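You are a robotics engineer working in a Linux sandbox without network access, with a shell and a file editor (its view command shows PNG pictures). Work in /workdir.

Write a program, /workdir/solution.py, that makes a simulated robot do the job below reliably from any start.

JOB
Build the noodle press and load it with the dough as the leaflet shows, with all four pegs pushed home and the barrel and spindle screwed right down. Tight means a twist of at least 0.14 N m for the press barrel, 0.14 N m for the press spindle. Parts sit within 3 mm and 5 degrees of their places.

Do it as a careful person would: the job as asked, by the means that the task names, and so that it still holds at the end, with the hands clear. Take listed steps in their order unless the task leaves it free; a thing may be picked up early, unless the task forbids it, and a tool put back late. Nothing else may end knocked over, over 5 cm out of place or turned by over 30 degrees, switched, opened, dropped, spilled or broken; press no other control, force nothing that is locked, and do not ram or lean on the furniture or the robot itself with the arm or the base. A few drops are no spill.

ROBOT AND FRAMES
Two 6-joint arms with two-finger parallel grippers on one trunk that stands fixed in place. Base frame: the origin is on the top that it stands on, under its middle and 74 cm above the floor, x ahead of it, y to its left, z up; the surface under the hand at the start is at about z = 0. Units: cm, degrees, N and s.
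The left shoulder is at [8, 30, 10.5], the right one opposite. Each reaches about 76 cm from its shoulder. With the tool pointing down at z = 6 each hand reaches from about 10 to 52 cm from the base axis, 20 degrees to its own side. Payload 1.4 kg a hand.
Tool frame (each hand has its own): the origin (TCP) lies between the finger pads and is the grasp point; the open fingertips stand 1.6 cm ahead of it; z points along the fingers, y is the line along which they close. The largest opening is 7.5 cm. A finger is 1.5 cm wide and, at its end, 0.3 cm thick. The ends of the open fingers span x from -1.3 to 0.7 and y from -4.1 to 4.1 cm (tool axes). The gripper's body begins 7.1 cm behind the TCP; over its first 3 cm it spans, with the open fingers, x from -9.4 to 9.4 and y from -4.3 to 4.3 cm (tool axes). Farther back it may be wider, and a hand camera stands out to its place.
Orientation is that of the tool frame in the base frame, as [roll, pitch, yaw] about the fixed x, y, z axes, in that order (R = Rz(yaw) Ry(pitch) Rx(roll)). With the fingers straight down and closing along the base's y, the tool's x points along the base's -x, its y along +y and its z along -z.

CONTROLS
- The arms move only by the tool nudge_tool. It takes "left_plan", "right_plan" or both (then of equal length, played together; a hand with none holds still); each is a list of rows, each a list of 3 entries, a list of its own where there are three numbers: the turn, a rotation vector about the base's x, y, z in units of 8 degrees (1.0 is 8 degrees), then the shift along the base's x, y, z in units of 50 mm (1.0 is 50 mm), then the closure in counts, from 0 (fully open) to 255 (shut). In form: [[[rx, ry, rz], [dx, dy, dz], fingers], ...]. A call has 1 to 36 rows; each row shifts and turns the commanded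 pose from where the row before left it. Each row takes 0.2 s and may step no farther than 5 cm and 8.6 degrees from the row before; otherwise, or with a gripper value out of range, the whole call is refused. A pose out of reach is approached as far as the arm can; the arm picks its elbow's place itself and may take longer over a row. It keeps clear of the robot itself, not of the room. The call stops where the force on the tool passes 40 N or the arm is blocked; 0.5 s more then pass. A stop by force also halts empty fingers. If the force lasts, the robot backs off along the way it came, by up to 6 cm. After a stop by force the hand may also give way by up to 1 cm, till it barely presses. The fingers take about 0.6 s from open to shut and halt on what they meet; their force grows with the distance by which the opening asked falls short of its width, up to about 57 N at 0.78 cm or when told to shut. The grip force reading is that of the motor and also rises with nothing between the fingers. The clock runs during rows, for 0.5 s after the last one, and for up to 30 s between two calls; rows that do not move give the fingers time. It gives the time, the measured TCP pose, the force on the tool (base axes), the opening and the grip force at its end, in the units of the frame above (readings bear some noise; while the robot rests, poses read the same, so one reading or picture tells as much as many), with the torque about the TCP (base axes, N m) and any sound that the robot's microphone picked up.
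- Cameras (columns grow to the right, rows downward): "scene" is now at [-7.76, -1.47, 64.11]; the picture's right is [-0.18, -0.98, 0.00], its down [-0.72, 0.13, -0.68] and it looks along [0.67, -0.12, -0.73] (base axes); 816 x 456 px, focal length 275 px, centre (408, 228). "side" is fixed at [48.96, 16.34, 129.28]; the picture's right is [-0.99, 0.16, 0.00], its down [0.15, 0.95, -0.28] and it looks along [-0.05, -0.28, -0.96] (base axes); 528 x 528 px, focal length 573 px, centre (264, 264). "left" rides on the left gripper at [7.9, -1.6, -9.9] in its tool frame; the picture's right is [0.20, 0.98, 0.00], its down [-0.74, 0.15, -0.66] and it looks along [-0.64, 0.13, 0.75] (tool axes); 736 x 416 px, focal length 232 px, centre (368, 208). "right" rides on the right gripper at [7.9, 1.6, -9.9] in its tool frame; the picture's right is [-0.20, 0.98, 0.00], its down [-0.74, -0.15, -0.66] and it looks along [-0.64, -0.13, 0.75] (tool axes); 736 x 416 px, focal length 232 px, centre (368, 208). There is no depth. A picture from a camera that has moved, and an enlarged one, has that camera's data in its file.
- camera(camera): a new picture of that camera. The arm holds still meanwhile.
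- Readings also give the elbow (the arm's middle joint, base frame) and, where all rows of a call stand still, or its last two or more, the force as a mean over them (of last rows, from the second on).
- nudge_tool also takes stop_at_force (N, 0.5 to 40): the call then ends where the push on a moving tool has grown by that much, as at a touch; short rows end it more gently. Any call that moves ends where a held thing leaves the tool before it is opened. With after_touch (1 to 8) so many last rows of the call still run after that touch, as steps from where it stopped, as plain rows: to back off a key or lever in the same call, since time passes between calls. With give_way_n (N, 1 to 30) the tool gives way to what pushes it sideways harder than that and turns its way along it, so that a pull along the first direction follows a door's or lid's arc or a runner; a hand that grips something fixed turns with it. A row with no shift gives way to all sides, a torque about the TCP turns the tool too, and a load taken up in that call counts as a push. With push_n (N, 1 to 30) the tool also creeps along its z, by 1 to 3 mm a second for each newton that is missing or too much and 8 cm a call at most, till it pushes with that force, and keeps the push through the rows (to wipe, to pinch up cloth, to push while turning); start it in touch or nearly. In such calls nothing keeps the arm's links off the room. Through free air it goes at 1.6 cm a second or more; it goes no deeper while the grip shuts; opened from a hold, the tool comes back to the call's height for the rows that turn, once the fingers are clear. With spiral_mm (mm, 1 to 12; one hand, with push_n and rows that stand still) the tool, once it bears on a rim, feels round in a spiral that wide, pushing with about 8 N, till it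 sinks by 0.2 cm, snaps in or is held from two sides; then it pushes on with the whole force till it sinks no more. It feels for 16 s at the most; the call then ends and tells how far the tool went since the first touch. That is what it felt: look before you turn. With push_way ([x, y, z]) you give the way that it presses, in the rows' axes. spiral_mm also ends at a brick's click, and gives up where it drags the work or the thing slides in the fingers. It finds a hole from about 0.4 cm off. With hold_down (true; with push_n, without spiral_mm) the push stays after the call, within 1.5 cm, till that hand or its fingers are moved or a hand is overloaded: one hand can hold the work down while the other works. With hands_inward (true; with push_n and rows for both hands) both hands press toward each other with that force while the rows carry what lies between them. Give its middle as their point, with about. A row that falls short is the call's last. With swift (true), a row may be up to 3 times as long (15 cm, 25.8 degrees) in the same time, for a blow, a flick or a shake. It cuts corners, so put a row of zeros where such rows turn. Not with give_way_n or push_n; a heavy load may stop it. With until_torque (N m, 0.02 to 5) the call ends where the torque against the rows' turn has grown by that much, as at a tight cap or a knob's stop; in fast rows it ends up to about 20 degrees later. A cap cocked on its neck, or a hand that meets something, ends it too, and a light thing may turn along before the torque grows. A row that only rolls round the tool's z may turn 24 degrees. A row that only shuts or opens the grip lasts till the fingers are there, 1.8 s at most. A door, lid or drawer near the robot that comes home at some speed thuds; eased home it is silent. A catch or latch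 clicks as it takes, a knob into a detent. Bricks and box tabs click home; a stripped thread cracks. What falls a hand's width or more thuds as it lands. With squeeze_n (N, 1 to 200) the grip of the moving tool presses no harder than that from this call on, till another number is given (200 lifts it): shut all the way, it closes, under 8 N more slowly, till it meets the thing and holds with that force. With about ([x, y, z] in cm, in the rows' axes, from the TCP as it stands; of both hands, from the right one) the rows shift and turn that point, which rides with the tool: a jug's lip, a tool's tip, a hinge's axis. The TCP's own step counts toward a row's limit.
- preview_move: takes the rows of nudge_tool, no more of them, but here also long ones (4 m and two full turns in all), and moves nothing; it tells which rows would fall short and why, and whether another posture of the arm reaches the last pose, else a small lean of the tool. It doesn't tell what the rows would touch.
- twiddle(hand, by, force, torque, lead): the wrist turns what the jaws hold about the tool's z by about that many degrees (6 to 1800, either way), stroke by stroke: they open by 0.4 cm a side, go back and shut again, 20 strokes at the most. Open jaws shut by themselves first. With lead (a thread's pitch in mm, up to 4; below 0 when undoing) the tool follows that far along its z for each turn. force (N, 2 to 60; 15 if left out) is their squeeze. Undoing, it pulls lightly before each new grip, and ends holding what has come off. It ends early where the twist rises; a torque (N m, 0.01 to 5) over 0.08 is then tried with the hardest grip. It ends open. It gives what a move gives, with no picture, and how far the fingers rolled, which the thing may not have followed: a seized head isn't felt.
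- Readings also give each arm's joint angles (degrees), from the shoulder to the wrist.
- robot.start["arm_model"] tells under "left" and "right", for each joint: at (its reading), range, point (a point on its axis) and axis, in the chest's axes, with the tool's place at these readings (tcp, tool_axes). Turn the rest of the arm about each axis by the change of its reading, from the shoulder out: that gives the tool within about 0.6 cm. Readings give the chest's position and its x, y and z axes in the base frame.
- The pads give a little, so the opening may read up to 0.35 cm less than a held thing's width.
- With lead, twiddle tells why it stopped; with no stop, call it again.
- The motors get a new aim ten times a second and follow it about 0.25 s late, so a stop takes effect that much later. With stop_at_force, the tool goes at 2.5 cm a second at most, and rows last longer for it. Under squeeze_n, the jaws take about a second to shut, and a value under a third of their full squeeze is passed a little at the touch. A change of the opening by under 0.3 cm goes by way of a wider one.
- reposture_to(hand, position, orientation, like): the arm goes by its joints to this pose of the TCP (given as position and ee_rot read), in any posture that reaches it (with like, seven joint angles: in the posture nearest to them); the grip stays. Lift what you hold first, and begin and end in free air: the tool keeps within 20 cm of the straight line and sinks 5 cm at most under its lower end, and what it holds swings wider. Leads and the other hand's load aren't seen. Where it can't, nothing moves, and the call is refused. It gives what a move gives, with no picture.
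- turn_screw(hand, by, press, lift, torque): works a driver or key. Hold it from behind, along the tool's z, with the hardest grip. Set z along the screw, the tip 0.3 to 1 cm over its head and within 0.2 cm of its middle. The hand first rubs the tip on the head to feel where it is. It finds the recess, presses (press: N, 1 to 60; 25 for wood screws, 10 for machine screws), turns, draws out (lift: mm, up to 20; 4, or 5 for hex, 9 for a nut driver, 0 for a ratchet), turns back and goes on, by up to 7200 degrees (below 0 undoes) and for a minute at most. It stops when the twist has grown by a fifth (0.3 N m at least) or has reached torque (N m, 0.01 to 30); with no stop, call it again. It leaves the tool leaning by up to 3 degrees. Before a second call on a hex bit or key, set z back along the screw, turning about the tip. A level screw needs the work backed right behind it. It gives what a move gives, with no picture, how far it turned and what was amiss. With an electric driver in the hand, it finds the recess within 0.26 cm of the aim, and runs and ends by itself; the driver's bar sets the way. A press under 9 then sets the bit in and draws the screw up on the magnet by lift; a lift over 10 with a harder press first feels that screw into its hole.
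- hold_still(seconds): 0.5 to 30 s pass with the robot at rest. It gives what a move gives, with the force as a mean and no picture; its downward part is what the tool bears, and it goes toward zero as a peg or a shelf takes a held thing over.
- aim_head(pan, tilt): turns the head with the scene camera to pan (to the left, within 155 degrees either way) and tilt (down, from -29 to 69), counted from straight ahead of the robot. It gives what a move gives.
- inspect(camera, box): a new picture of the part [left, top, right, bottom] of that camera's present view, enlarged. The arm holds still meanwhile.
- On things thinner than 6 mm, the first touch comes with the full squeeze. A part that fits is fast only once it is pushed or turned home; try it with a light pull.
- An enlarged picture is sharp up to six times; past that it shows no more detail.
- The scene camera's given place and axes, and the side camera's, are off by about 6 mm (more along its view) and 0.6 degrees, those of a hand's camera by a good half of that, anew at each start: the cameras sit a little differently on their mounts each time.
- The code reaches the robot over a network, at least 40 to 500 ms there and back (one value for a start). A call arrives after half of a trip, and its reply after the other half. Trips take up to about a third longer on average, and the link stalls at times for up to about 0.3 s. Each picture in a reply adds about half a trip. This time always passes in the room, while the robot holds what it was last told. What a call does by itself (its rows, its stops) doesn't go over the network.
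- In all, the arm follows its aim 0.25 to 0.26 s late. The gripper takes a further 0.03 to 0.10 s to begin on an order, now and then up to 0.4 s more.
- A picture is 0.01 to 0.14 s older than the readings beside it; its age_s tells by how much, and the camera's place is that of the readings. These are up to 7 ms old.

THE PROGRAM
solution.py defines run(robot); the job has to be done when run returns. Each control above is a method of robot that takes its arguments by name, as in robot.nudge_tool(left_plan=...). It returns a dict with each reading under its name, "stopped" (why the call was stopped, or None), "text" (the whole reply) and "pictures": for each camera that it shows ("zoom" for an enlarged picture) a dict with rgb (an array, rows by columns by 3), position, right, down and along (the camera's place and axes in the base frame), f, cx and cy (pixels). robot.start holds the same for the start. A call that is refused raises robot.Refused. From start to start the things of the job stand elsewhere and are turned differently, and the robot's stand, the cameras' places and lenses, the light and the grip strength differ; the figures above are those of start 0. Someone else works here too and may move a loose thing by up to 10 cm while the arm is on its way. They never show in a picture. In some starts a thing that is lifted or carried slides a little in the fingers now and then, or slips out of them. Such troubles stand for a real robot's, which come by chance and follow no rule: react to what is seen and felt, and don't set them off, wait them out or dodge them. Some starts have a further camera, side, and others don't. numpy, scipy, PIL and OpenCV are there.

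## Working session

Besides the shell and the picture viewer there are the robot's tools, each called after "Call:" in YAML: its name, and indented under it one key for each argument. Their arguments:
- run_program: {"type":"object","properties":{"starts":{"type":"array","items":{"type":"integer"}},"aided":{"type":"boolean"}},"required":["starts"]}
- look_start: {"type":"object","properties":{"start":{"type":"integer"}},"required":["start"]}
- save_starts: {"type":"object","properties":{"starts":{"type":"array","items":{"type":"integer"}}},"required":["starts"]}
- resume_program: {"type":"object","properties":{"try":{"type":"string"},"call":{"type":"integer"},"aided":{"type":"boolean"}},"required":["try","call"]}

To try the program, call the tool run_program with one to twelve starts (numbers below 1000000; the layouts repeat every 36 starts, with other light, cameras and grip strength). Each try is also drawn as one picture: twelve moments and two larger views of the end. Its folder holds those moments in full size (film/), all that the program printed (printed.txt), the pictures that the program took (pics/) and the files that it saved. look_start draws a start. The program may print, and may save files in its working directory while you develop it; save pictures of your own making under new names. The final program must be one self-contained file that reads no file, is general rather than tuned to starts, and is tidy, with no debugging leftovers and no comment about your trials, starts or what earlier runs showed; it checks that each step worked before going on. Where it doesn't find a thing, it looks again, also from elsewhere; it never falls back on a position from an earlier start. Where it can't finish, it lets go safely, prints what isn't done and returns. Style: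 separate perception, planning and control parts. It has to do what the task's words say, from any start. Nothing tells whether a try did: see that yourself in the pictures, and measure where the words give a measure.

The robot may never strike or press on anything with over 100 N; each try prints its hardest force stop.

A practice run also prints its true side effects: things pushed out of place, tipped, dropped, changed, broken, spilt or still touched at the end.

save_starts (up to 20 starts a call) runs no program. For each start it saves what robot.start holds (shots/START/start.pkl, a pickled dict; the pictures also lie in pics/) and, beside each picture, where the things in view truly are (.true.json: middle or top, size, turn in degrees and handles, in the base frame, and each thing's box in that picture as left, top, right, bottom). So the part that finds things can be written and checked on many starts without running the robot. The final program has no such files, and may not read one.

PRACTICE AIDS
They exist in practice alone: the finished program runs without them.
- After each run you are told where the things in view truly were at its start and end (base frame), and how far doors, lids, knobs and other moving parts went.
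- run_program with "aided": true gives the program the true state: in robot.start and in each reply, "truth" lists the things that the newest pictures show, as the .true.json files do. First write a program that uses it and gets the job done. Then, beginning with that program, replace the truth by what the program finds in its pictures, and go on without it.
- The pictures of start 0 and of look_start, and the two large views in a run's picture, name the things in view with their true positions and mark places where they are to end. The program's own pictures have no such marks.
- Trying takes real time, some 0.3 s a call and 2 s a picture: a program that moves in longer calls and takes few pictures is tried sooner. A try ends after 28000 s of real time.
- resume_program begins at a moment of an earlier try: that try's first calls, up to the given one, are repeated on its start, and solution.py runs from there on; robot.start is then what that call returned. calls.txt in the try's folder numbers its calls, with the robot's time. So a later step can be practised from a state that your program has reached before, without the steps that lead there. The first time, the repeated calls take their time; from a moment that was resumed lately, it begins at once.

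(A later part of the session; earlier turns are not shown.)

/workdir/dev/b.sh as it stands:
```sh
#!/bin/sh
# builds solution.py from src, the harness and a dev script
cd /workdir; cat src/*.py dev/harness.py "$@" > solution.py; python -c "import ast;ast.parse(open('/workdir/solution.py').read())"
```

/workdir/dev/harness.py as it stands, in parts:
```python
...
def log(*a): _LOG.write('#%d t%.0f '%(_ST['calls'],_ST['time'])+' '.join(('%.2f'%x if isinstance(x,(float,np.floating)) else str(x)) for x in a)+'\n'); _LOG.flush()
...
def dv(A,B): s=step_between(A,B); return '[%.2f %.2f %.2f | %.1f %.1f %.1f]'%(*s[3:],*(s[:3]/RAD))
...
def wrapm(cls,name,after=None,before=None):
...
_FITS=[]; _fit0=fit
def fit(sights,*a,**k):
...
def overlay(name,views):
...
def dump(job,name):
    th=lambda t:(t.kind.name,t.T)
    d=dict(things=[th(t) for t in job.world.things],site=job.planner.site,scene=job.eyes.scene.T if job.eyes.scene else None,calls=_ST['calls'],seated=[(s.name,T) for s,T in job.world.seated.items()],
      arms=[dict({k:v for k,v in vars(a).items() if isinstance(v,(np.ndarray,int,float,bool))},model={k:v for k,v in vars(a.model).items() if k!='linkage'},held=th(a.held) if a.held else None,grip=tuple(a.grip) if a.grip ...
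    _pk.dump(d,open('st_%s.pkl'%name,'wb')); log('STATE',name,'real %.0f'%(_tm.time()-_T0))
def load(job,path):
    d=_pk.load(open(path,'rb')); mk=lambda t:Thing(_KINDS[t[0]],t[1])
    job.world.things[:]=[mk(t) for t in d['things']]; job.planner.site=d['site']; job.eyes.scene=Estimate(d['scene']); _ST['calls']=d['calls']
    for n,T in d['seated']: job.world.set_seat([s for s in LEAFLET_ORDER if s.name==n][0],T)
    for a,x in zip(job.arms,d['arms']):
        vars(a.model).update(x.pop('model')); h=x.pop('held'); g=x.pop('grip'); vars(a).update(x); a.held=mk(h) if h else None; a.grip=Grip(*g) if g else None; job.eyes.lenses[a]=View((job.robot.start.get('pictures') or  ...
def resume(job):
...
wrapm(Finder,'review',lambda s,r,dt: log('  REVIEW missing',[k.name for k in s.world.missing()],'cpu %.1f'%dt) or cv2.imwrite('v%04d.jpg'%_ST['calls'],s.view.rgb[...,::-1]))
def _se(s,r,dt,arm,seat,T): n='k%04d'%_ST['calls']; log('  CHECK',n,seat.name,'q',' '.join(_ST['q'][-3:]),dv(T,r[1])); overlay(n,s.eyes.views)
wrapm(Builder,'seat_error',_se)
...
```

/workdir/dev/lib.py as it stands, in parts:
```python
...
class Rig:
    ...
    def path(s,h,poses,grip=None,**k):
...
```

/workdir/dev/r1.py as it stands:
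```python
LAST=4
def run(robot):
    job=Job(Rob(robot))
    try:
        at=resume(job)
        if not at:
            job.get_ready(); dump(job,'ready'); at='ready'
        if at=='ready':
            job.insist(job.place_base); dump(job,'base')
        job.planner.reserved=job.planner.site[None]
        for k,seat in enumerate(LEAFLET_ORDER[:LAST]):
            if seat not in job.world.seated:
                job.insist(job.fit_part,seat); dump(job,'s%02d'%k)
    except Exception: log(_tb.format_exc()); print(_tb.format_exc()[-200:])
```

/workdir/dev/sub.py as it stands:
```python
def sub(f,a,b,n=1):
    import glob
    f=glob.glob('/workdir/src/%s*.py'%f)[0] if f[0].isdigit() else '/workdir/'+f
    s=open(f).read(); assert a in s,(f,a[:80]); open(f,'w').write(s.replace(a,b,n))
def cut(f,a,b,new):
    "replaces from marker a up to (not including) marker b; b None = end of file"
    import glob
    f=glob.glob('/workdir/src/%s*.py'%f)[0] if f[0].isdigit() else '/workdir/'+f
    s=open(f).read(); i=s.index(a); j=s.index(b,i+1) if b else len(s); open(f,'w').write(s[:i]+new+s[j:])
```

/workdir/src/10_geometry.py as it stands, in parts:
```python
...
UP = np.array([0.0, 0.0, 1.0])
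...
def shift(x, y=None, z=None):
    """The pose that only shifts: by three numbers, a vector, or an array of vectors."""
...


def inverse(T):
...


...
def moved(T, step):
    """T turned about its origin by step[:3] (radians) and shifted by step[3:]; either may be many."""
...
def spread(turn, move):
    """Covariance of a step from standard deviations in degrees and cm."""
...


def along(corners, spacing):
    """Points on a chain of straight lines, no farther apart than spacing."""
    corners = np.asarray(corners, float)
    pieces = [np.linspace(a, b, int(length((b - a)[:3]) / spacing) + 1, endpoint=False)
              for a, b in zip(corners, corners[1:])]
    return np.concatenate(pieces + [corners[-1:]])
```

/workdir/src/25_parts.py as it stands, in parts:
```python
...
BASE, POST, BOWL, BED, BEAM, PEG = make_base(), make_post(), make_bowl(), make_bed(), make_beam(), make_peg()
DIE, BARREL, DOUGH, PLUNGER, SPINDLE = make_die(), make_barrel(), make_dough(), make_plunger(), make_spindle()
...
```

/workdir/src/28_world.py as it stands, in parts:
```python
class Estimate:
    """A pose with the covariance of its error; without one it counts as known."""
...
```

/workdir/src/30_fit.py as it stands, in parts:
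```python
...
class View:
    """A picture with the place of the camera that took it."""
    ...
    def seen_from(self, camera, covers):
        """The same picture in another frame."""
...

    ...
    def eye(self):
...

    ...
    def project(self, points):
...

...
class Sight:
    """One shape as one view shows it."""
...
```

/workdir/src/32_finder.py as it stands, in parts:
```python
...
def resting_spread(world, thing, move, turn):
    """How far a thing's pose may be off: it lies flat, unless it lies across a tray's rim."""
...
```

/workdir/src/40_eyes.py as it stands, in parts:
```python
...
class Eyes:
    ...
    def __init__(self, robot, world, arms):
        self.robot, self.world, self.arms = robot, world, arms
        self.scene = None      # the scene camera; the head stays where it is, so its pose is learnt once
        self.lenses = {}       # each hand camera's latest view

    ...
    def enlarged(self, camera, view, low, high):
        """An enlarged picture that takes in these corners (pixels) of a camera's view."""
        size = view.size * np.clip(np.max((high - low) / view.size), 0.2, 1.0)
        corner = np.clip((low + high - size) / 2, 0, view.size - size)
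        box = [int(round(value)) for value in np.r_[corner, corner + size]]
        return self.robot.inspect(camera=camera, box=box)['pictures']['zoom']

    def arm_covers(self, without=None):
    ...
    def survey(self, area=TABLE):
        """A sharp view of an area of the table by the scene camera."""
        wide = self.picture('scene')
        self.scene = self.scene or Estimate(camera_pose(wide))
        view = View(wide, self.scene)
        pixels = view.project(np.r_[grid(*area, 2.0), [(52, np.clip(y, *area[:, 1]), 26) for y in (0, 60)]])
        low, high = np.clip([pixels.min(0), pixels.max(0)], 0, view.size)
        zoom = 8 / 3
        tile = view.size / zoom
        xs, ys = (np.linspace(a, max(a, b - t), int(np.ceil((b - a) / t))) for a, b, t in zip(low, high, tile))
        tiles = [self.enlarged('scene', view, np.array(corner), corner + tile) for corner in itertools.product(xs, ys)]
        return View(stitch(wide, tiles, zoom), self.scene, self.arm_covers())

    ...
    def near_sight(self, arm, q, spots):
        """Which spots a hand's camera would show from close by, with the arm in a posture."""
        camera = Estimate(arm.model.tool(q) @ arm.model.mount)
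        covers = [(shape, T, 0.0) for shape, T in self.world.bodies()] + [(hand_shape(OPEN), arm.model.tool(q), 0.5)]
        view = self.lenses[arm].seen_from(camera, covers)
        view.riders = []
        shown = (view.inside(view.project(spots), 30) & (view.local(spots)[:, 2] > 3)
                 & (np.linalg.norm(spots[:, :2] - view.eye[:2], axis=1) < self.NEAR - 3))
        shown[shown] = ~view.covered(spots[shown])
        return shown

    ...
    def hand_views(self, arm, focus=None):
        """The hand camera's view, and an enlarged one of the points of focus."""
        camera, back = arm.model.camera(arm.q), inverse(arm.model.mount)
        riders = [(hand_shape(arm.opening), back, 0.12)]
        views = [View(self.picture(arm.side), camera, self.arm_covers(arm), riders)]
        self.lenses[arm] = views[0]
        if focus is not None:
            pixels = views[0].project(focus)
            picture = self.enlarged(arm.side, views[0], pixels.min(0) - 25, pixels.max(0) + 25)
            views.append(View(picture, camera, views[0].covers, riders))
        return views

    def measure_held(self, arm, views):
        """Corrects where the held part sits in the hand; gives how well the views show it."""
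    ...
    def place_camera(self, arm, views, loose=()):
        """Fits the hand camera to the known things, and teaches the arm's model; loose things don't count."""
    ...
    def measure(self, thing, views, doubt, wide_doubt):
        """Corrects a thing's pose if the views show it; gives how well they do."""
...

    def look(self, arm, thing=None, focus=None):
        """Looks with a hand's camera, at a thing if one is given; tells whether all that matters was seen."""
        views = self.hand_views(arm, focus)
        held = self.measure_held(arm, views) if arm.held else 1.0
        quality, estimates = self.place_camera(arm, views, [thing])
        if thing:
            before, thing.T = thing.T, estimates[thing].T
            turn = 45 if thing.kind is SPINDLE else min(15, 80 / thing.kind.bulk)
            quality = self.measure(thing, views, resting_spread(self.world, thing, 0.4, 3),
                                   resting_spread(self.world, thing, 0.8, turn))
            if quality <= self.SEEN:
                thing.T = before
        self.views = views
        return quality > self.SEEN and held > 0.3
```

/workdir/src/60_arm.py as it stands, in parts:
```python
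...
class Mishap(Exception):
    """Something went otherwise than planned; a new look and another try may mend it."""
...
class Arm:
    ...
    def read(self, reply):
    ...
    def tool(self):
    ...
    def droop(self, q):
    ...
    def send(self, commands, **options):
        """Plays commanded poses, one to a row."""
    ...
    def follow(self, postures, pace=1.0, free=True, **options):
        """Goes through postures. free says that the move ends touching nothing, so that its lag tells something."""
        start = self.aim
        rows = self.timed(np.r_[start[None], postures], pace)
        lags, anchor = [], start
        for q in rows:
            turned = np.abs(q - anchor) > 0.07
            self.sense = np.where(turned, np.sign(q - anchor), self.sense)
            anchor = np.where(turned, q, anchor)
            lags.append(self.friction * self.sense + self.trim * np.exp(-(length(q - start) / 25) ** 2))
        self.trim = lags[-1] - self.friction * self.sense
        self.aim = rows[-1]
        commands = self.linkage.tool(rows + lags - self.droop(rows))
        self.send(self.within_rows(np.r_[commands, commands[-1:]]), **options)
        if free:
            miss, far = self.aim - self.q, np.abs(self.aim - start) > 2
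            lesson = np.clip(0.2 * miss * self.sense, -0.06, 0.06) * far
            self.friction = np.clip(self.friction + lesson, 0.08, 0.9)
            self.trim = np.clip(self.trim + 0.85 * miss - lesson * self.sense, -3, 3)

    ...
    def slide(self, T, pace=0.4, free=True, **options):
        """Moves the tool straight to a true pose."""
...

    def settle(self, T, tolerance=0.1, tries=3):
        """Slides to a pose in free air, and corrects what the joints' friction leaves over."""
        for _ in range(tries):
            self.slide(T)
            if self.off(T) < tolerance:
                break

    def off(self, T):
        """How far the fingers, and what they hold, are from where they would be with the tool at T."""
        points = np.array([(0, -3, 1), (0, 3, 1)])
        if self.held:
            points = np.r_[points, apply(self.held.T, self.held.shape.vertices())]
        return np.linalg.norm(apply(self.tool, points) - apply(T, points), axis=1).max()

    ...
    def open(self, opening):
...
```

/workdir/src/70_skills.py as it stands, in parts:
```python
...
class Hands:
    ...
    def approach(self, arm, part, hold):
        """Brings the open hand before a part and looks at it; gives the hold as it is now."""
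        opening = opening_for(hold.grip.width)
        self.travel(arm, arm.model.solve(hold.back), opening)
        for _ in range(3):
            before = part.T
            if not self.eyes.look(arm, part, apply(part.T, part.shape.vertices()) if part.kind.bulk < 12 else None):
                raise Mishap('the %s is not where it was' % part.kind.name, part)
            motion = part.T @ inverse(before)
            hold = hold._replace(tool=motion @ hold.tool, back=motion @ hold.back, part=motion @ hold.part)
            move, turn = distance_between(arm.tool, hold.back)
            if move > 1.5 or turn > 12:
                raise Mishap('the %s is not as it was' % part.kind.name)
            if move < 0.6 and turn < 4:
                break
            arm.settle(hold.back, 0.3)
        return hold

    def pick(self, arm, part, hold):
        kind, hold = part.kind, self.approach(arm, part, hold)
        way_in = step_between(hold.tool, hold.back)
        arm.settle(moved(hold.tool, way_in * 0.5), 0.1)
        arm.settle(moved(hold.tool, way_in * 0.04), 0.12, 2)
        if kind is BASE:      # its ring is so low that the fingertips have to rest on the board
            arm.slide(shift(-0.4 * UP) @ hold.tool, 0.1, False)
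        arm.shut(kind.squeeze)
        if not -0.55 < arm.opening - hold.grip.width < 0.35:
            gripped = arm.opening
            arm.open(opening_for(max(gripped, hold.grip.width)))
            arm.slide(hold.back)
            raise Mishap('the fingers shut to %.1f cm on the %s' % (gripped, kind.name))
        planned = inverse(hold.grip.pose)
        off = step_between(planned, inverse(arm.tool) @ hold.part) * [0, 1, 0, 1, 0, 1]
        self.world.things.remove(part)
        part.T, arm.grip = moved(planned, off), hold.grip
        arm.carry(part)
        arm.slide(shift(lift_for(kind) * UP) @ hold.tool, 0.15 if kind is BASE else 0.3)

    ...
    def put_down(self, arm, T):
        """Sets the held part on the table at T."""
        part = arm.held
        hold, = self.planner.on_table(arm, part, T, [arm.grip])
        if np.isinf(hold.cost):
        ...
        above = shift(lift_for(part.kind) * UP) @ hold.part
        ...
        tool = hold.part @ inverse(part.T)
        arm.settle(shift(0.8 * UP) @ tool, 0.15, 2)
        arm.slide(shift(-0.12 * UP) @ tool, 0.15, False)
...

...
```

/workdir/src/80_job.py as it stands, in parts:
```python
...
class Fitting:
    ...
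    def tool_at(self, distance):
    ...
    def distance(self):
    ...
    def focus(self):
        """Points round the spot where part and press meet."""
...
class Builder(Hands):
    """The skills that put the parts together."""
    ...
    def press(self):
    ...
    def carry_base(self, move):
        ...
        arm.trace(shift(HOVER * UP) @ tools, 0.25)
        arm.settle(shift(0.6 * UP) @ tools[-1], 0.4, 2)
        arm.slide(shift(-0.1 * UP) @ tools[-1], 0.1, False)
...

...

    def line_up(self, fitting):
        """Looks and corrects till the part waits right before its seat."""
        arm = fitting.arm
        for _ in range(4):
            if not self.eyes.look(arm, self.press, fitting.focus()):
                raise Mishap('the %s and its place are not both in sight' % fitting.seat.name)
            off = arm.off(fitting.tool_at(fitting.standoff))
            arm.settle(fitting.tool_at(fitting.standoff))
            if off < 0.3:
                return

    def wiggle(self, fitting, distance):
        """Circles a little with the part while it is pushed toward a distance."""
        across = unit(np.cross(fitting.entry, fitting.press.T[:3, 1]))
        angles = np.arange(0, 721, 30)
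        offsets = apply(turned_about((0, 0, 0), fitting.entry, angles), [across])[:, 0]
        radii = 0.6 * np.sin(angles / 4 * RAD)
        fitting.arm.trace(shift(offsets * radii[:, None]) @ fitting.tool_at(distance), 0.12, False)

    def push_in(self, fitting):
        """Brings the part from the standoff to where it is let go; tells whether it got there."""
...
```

```bash
cd /workdir; python - <<'EOF'
exec(open('/workdir/dev/sub.py').read())
cut('60','    def settle(self','    def off(self','''    def shake_loose(self):
        """Rocks the joints less and less, which leaves them in the middle of their friction's play."""
        swing = np.outer((1, -0.8, 0.6, -0.45, 0.3, -0.15, 0, 0), (2 * self.friction + 0.2) * (1, 1, -1, 1, 1, 1))
        self.sense = np.zeros(6)
        self.send(self.linkage.tool(self.aim + self.trim - self.droop(self.aim) + swing))
        self.trim = np.clip(self.trim + 0.8 * (self.aim - self.q), -3, 3)

    def settle(self, T, tolerance=0.1, tries=3):
        """Slides to a pose in free air, and corrects what the joints' friction leaves over."""
        self.slide(T)
        for _ in range(tries):
            if self.off(T) < tolerance:
                break
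            self.shake_loose()

''')
sub('60','''            self.trim = np.clip(self.trim + 0.85 * miss - lesson * self.sense, -3, 3)''','''            unexplained = miss - np.clip(0.5 * miss, -0.2, 0.2)
            self.trim = np.clip(self.trim + unexplained - lesson * self.sense, -3, 3)''')
cut('40','    def look(self',None,'''    def look(self, arm, thing=None, focus=None):
        """Looks with a hand's camera; tells whether it shows the held part, and the thing if one is given."""
        views = self.views = self.hand_views(arm, focus)
        if arm.held and self.measure_held(arm, views) < 0.3:
            return False
        quality, estimates = self.place_camera(arm, views, [thing])
        if not thing:
            return bool(arm.held) or quality > self.SEEN
        before, thing.T = thing.T, estimates[thing].T
        turn = 45 if thing.kind is SPINDLE else min(15, 80 / thing.kind.bulk)
        if self.measure(thing, views, resting_spread(self.world, thing, 0.4, 3),
                        resting_spread(self.world, thing, 0.8, turn)) > self.SEEN:
            return True
        thing.T = before
        return False

    def head_view(self, focus):
        """An enlarged view of some points by the scene camera, laid exactly on the known things."""
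        camera = Estimate(self.scene.T, spread(0.15, 0.15))
        wide = self.lenses['scene'].seen_from(camera, [])
        pixels = wide.project(focus)
        view = View(self.enlarged('scene', wide, pixels.min(0) - 12, pixels.max(0) + 12), camera, self.arm_covers())
        return view

    def look_from_head(self, arm, press, focus):
        """Corrects how the held part stands to the press by the scene camera; tells whether it shows both."""
        view, held = self.head_view(focus), arm.held
        self.views = [view]
        pivot = shift(arm.tool[:3, 3] - (arm.tool @ held.T)[:3, 3])
        lever = np.eye(6)
        lever[3:, :3] = np.cross(np.eye(3), -pivot[:3, 3]).T
        part = Estimate(arm.tool @ held.T, lever @ spread(0.8, 0.15) @ lever.T)
        sights = [Sight(view, press.shape, press, [(held.shape, part)]),
                  Sight(view, held.shape, part, [(press.shape, press)])]
        if min(fit(sights, (0.45, 0.25, 0.12, 0.08))) < self.SEEN:
            return False
        held.T = inverse(arm.tool) @ part.T
        return True
''')
sub('40','''        pivot = shift(arm.tool[:3, 3] - (arm.tool @ held.T)[:3, 3])
        lever = np.eye(6)
        lever[3:, :3] = np.cross(np.eye(3), -pivot[:3, 3]).T
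        part = Estimate(arm.tool @ held.T, lever @ spread(0.8, 0.15) @ lever.T)
''','''        T = arm.tool @ held.T
        part = Estimate(T, carried_over(spread(0.8, 0.15), T[:3, 3] - arm.tool[:3, 3]))
''')
sub('40','''        """An enlarged view of some points by the scene camera, laid exactly on the known things."""''','''        """An enlarged view of some points by the scene camera."""''')
sub('40','''        view = View(self.enlarged('scene', wide, pixels.min(0) - 12, pixels.max(0) + 12), camera, self.arm_covers())
        return view
''','''        return View(self.enlarged('scene', wide, pixels.min(0) - 12, pixels.max(0) + 12), camera, self.arm_covers())
''')
sub('40','np.max((high - low) / view.size), 0.2, 1.0)','np.max((high - low) / view.size), 0.17, 1.0)')
sub('40','''        view = View(wide, self.scene)
''','''        view = self.lenses['scene'] = View(wide, self.scene)
''')
sub('40',"self.lenses[arm] = views[0]","self.lenses[arm.side] = views[0]")
sub('40',"self.lenses[arm].seen","self.lenses[arm.side].seen")
sub('40',"# each hand camera's latest view","# each camera's latest view")
sub('10','''def along(corners''','''def carried_over(cov, offset):
    """The covariance of a step for a point that lies at an offset from the one that it is given for."""
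    lever = np.eye(6)
    lever[3:, :3] = np.cross(np.eye(3), offset).T
    return lever @ cov @ lever.T


def along(corners''')
cut('80','    def line_up(self','    def wiggle','''    def line_up(self, fitting):
        """Looks and corrects till the part waits right before its seat."""
        arm, seat = fitting.arm, fitting.seat
        for _ in range(4):
            if seat.kind is POST:      # its foot is outside the hand camera's view
                seen = self.eyes.look(arm) and self.eyes.look_from_head(arm, self.press, fitting.focus())
            else:
                seen = self.eyes.look(arm, self.press, fitting.focus())
                self.compare(arm, fitting)
            if not seen:
                raise Mishap('the %s and its place are not both in sight' % seat.name)
            if arm.off(fitting.tool_at(fitting.distance())) < 0.35:
                break
            arm.settle(fitting.tool_at(fitting.standoff), 0.25)
        arm.settle(fitting.tool_at(seat.travel + 0.45), 0.11, 4)

    def compare(self, arm, fitting):
        pass

''')
sub('dev/harness.py',"job.eyes.lenses[a]=View((job.robot.start.get('pictures') or {}).get(a.side) or dict(rgb=np.zeros((416,736,3),np.uint8),f=232,cx=368,cy=208),None)","pass")
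sub('dev/harness.py',"    for a,x in zip(job.arms,d['arms']):\n        vars","""    S0=_pk.load(open(_os.path.dirname(path)+'/lenses.pkl','rb')) if _os.path.exists(_os.path.dirname(path)+'/lenses.pkl') else {}
    for n,(sh,f,c) in S0.items(): job.eyes.lenses[n]=View(dict(rgb=np.zeros(sh,np.uint8),f=f,cx=c[0]+.5,cy=c[1]+.5),None)
    for a,x in zip(job.arms,d['arms']):
        vars""")
sub('dev/harness.py',"    _pk.dump(d,open('st_","    _pk.dump({n:(v.rgb.shape,v.f,v.centre) for n,v in job.eyes.lenses.items()},open('lenses.pkl','wb'))\n    _pk.dump(d,open('st_")
sub('dev/harness.py',"def _se(","""def _hb(self,arm,press,focus): _ST['hb']=arm.tool@arm.held.T
def _ha(self,r,dt,arm,press,focus):
    n='k%04d'%_ST['calls']; log('  HEAD',n,r,' '.join('%.2f'%s.quality() for s in _FITS[-2:]),'part',dv(_ST['hb'],arm.tool@arm.held.T),'cam',dv(self.scene.T,self.views[0].camera.T)); overlay(n,self.views)
wrapm(Eyes,'look_from_head',_ha,_hb)
def _cmp(self,arm,f):
    T=arm.held.T; self.eyes.look_from_head(arm,self.press,f.focus()); arm.held.T=T
Builder.compare=_cmp
wrapm(Arm,'shake_loose',lambda s,r,dt: log('   mv shake',dv(s.model.tool(s.aim),s.tool),'off %.2f'%s.off(s.model.tool(s.aim))))
def _se(""")
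sub('70','''        arm.settle(moved(hold.tool, way_in * 0.5), 0.1)
        arm.settle(moved(hold.tool, way_in * 0.04), 0.12, 2)
''','''        arm.settle(moved(hold.tool, way_in * 0.4), 0.15, 2)
        arm.slide(moved(hold.tool, way_in * 0.03), 0.2)
        if arm.off(hold.tool) > 0.3:
            arm.slide(moved(hold.tool, way_in * 0.03), 0.2)
''')
sub('70','arm.settle(hold.back, 0.3)','arm.slide(hold.back)')
sub('70','''arm.settle(shift(0.8 * UP) @ tool, 0.15, 2)''','''arm.settle(shift(0.8 * UP) @ tool, 0.3, 2)''')
sub('80','arm.settle(shift(0.6 * UP) @ tools[-1], 0.4, 2)','arm.slide(shift(0.6 * UP) @ tools[-1], 0.15)')
EOF
dev/b.sh dev/r1.py
```

```text
(no output)
```

Call:
run_program:
  starts: [4,14]

```text
start 4: the program ran to its end; ended at 793 s after 404 calls; force stops 0; side effects: none; picture: runs/016_start4/film.png
truly, at the start (base frame, cm): press base middle [53.3, 17.3, 1.6], turned -162.0 degrees; press post middle [48.8, 48.6, 13.3], turned -92.0 degrees; press post middle [48.6, 39.6, 13.3], turned -92.0 degrees; steel bowl middle [24.0, 1.1, 2.2], turned -81.0 degrees; press bed middle [26.7, 20.9, 1.3], turned 180.0 degrees; noodle die middle [8.6, -7.6, 0.8], turned 124.0 degrees; rice dough middle [29.4, -43.2, 1.4], turned -40.0 degrees; press plunger middle [41.4, -40.4, 2.4], turned -23.0 degrees; press beam middle [25.3, 45.3, 1.5], turned 81.0 degrees; press peg middle [25.6, -22.6, 1.4], turned 88.0 degrees; press peg middle [25.1, -29.7, 1.4], turned -65.0 degrees; press peg middle [23.7, -16.9, 1.4], turned 31.0 degrees; press peg middle [5.2, -16.1, 0.9], turned -92.0 degrees; press barrel middle [30.7, -22.5, 3.6], turned -90.0 degrees; press spindle middle [41.7, -27.1, 4.4], turned -136.0 degrees; fittings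 tray middle [32.2, -22.5, 1.6], turned -90.0 degrees
truly, at the end (base frame, cm): press base middle [37.4, 5.3, 1.6], turned -85.0 degrees; press post middle [38.0, -2.7, 13.4], turned -85.0 degrees; press post middle [36.6, 13.3, 13.4], turned 95.0 degrees; steel bowl middle [37.3, 5.3, 5.0], turned -49.0 degrees; press bed middle [37.3, 5.4, 10.1], turned -85.0 degrees; noodle die middle [8.6, -7.6, 0.8], turned 124.0 degrees; rice dough middle [29.4, -43.2, 1.4], turned -40.0 degrees; press plunger middle [41.4, -40.4, 2.4], turned -23.0 degrees; press beam middle [25.3, 45.3, 1.5], turned 81.0 degrees; press peg middle [25.6, -22.6, 1.4], turned 88.0 degrees; press peg middle [25.1, -29.7, 1.4], turned -65.0 degrees; press peg middle [23.7, -16.9, 1.4], turned 31.0 degrees; press peg middle [5.2, -16.1, 0.9], turned -92.0 degrees; press barrel middle [30.7, -22.5, 3.6], turned -90.0 degrees; press spindle middle [41.7, -27.1, 4.4], turned -136.0 degrees; fittings tray middle [32.2, -22.5, 1.6], turned -90.0 degrees

start 14: the program ran to its end; ended at 969 s after 480 calls; force stops 0; side effects: np bowl is still touched; picture: runs/016_start14/film.png
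truly, at the start (base frame, cm): press base middle [35.6, -9.9, 1.6], turned 52.0 degrees; press post middle [47.9, 30.5, 13.3], turned -94.0 degrees; press post middle [47.3, 21.5, 13.3], turned -94.0 degrees; steel bowl middle [47.7, -30.3, 2.7], turned 8.0 degrees; press bed middle [38.1, 26.6, 1.8], turned -94.0 degrees; noodle die middle [13.1, -14.1, 0.8], turned 94.0 degrees; rice dough middle [41.1, -59.5, 1.4], turned 92.0 degrees; press plunger middle [18.5, -2.9, 2.4], turned 63.0 degrees; press beam middle [19.7, 10.8, 1.0], turned 164.0 degrees; press peg middle [28.7, -37.8, 1.4], turned -90.0 degrees; press peg middle [31.2, -46.4, 1.4], turned -156.0 degrees; press peg middle [11.5, -37.4, 0.9], turned 2.0 degrees; press peg middle [35.2, -59.9, 0.9], turned 123.0 degrees; press barrel middle [35.7, -37.5, 3.6], turned -90.0 degrees; press spindle middle [46.9, -51.5, 3.9], turned -24.0 degrees; frame tray middle [36.6, 26.7, 1.4], turned -94.0 degrees
truly, at the end (base frame, cm): press base middle [36.7, -4.1, 1.6], turned 75.0 degrees; press post middle [38.8, 3.6, 13.4], turned 75.0 degrees; press post middle [34.5, -11.8, 13.4], turned -106.0 degrees; steel bowl middle [44.9, -34.7, 4.9], turned -69.0 degrees; press bed middle [38.1, 26.7, 1.8], turned -94.0 degrees; noodle die middle [13.1, -14.1, 0.8], turned 94.0 degrees; rice dough middle [41.1, -59.5, 1.4], turned 92.0 degrees; press plunger middle [18.5, -2.9, 2.4], turned 63.0 degrees; press beam middle [19.7, 10.8, 1.0], turned 164.0 degrees; press peg middle [28.7, -37.8, 1.4], turned -90.0 degrees; press peg middle [31.2, -46.4, 1.4], turned -156.0 degrees; press peg middle [11.5, -37.4, 0.9], turned 2.0 degrees; press peg middle [35.2, -59.9, 0.9], turned 123.0 degrees; press barrel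 middle [35.7, -37.5, 3.6], turned -90.0 degrees; press spindle middle [46.9, -51.5, 3.9], turned -24.0 degrees; fittings tray middle [37.2, -37.5, 1.6], turned -90.0 degrees
t(job.fit_part,seat); dump(job,'s%02d'%k)
    ~~~~~~~~~~^^^^^^^^^^^^^^^^^^^
  File "solution.py", line 2548, in insist
    raise Stuck(str(trouble))
<run_path>.Stuck: there is no free way for the arm
```

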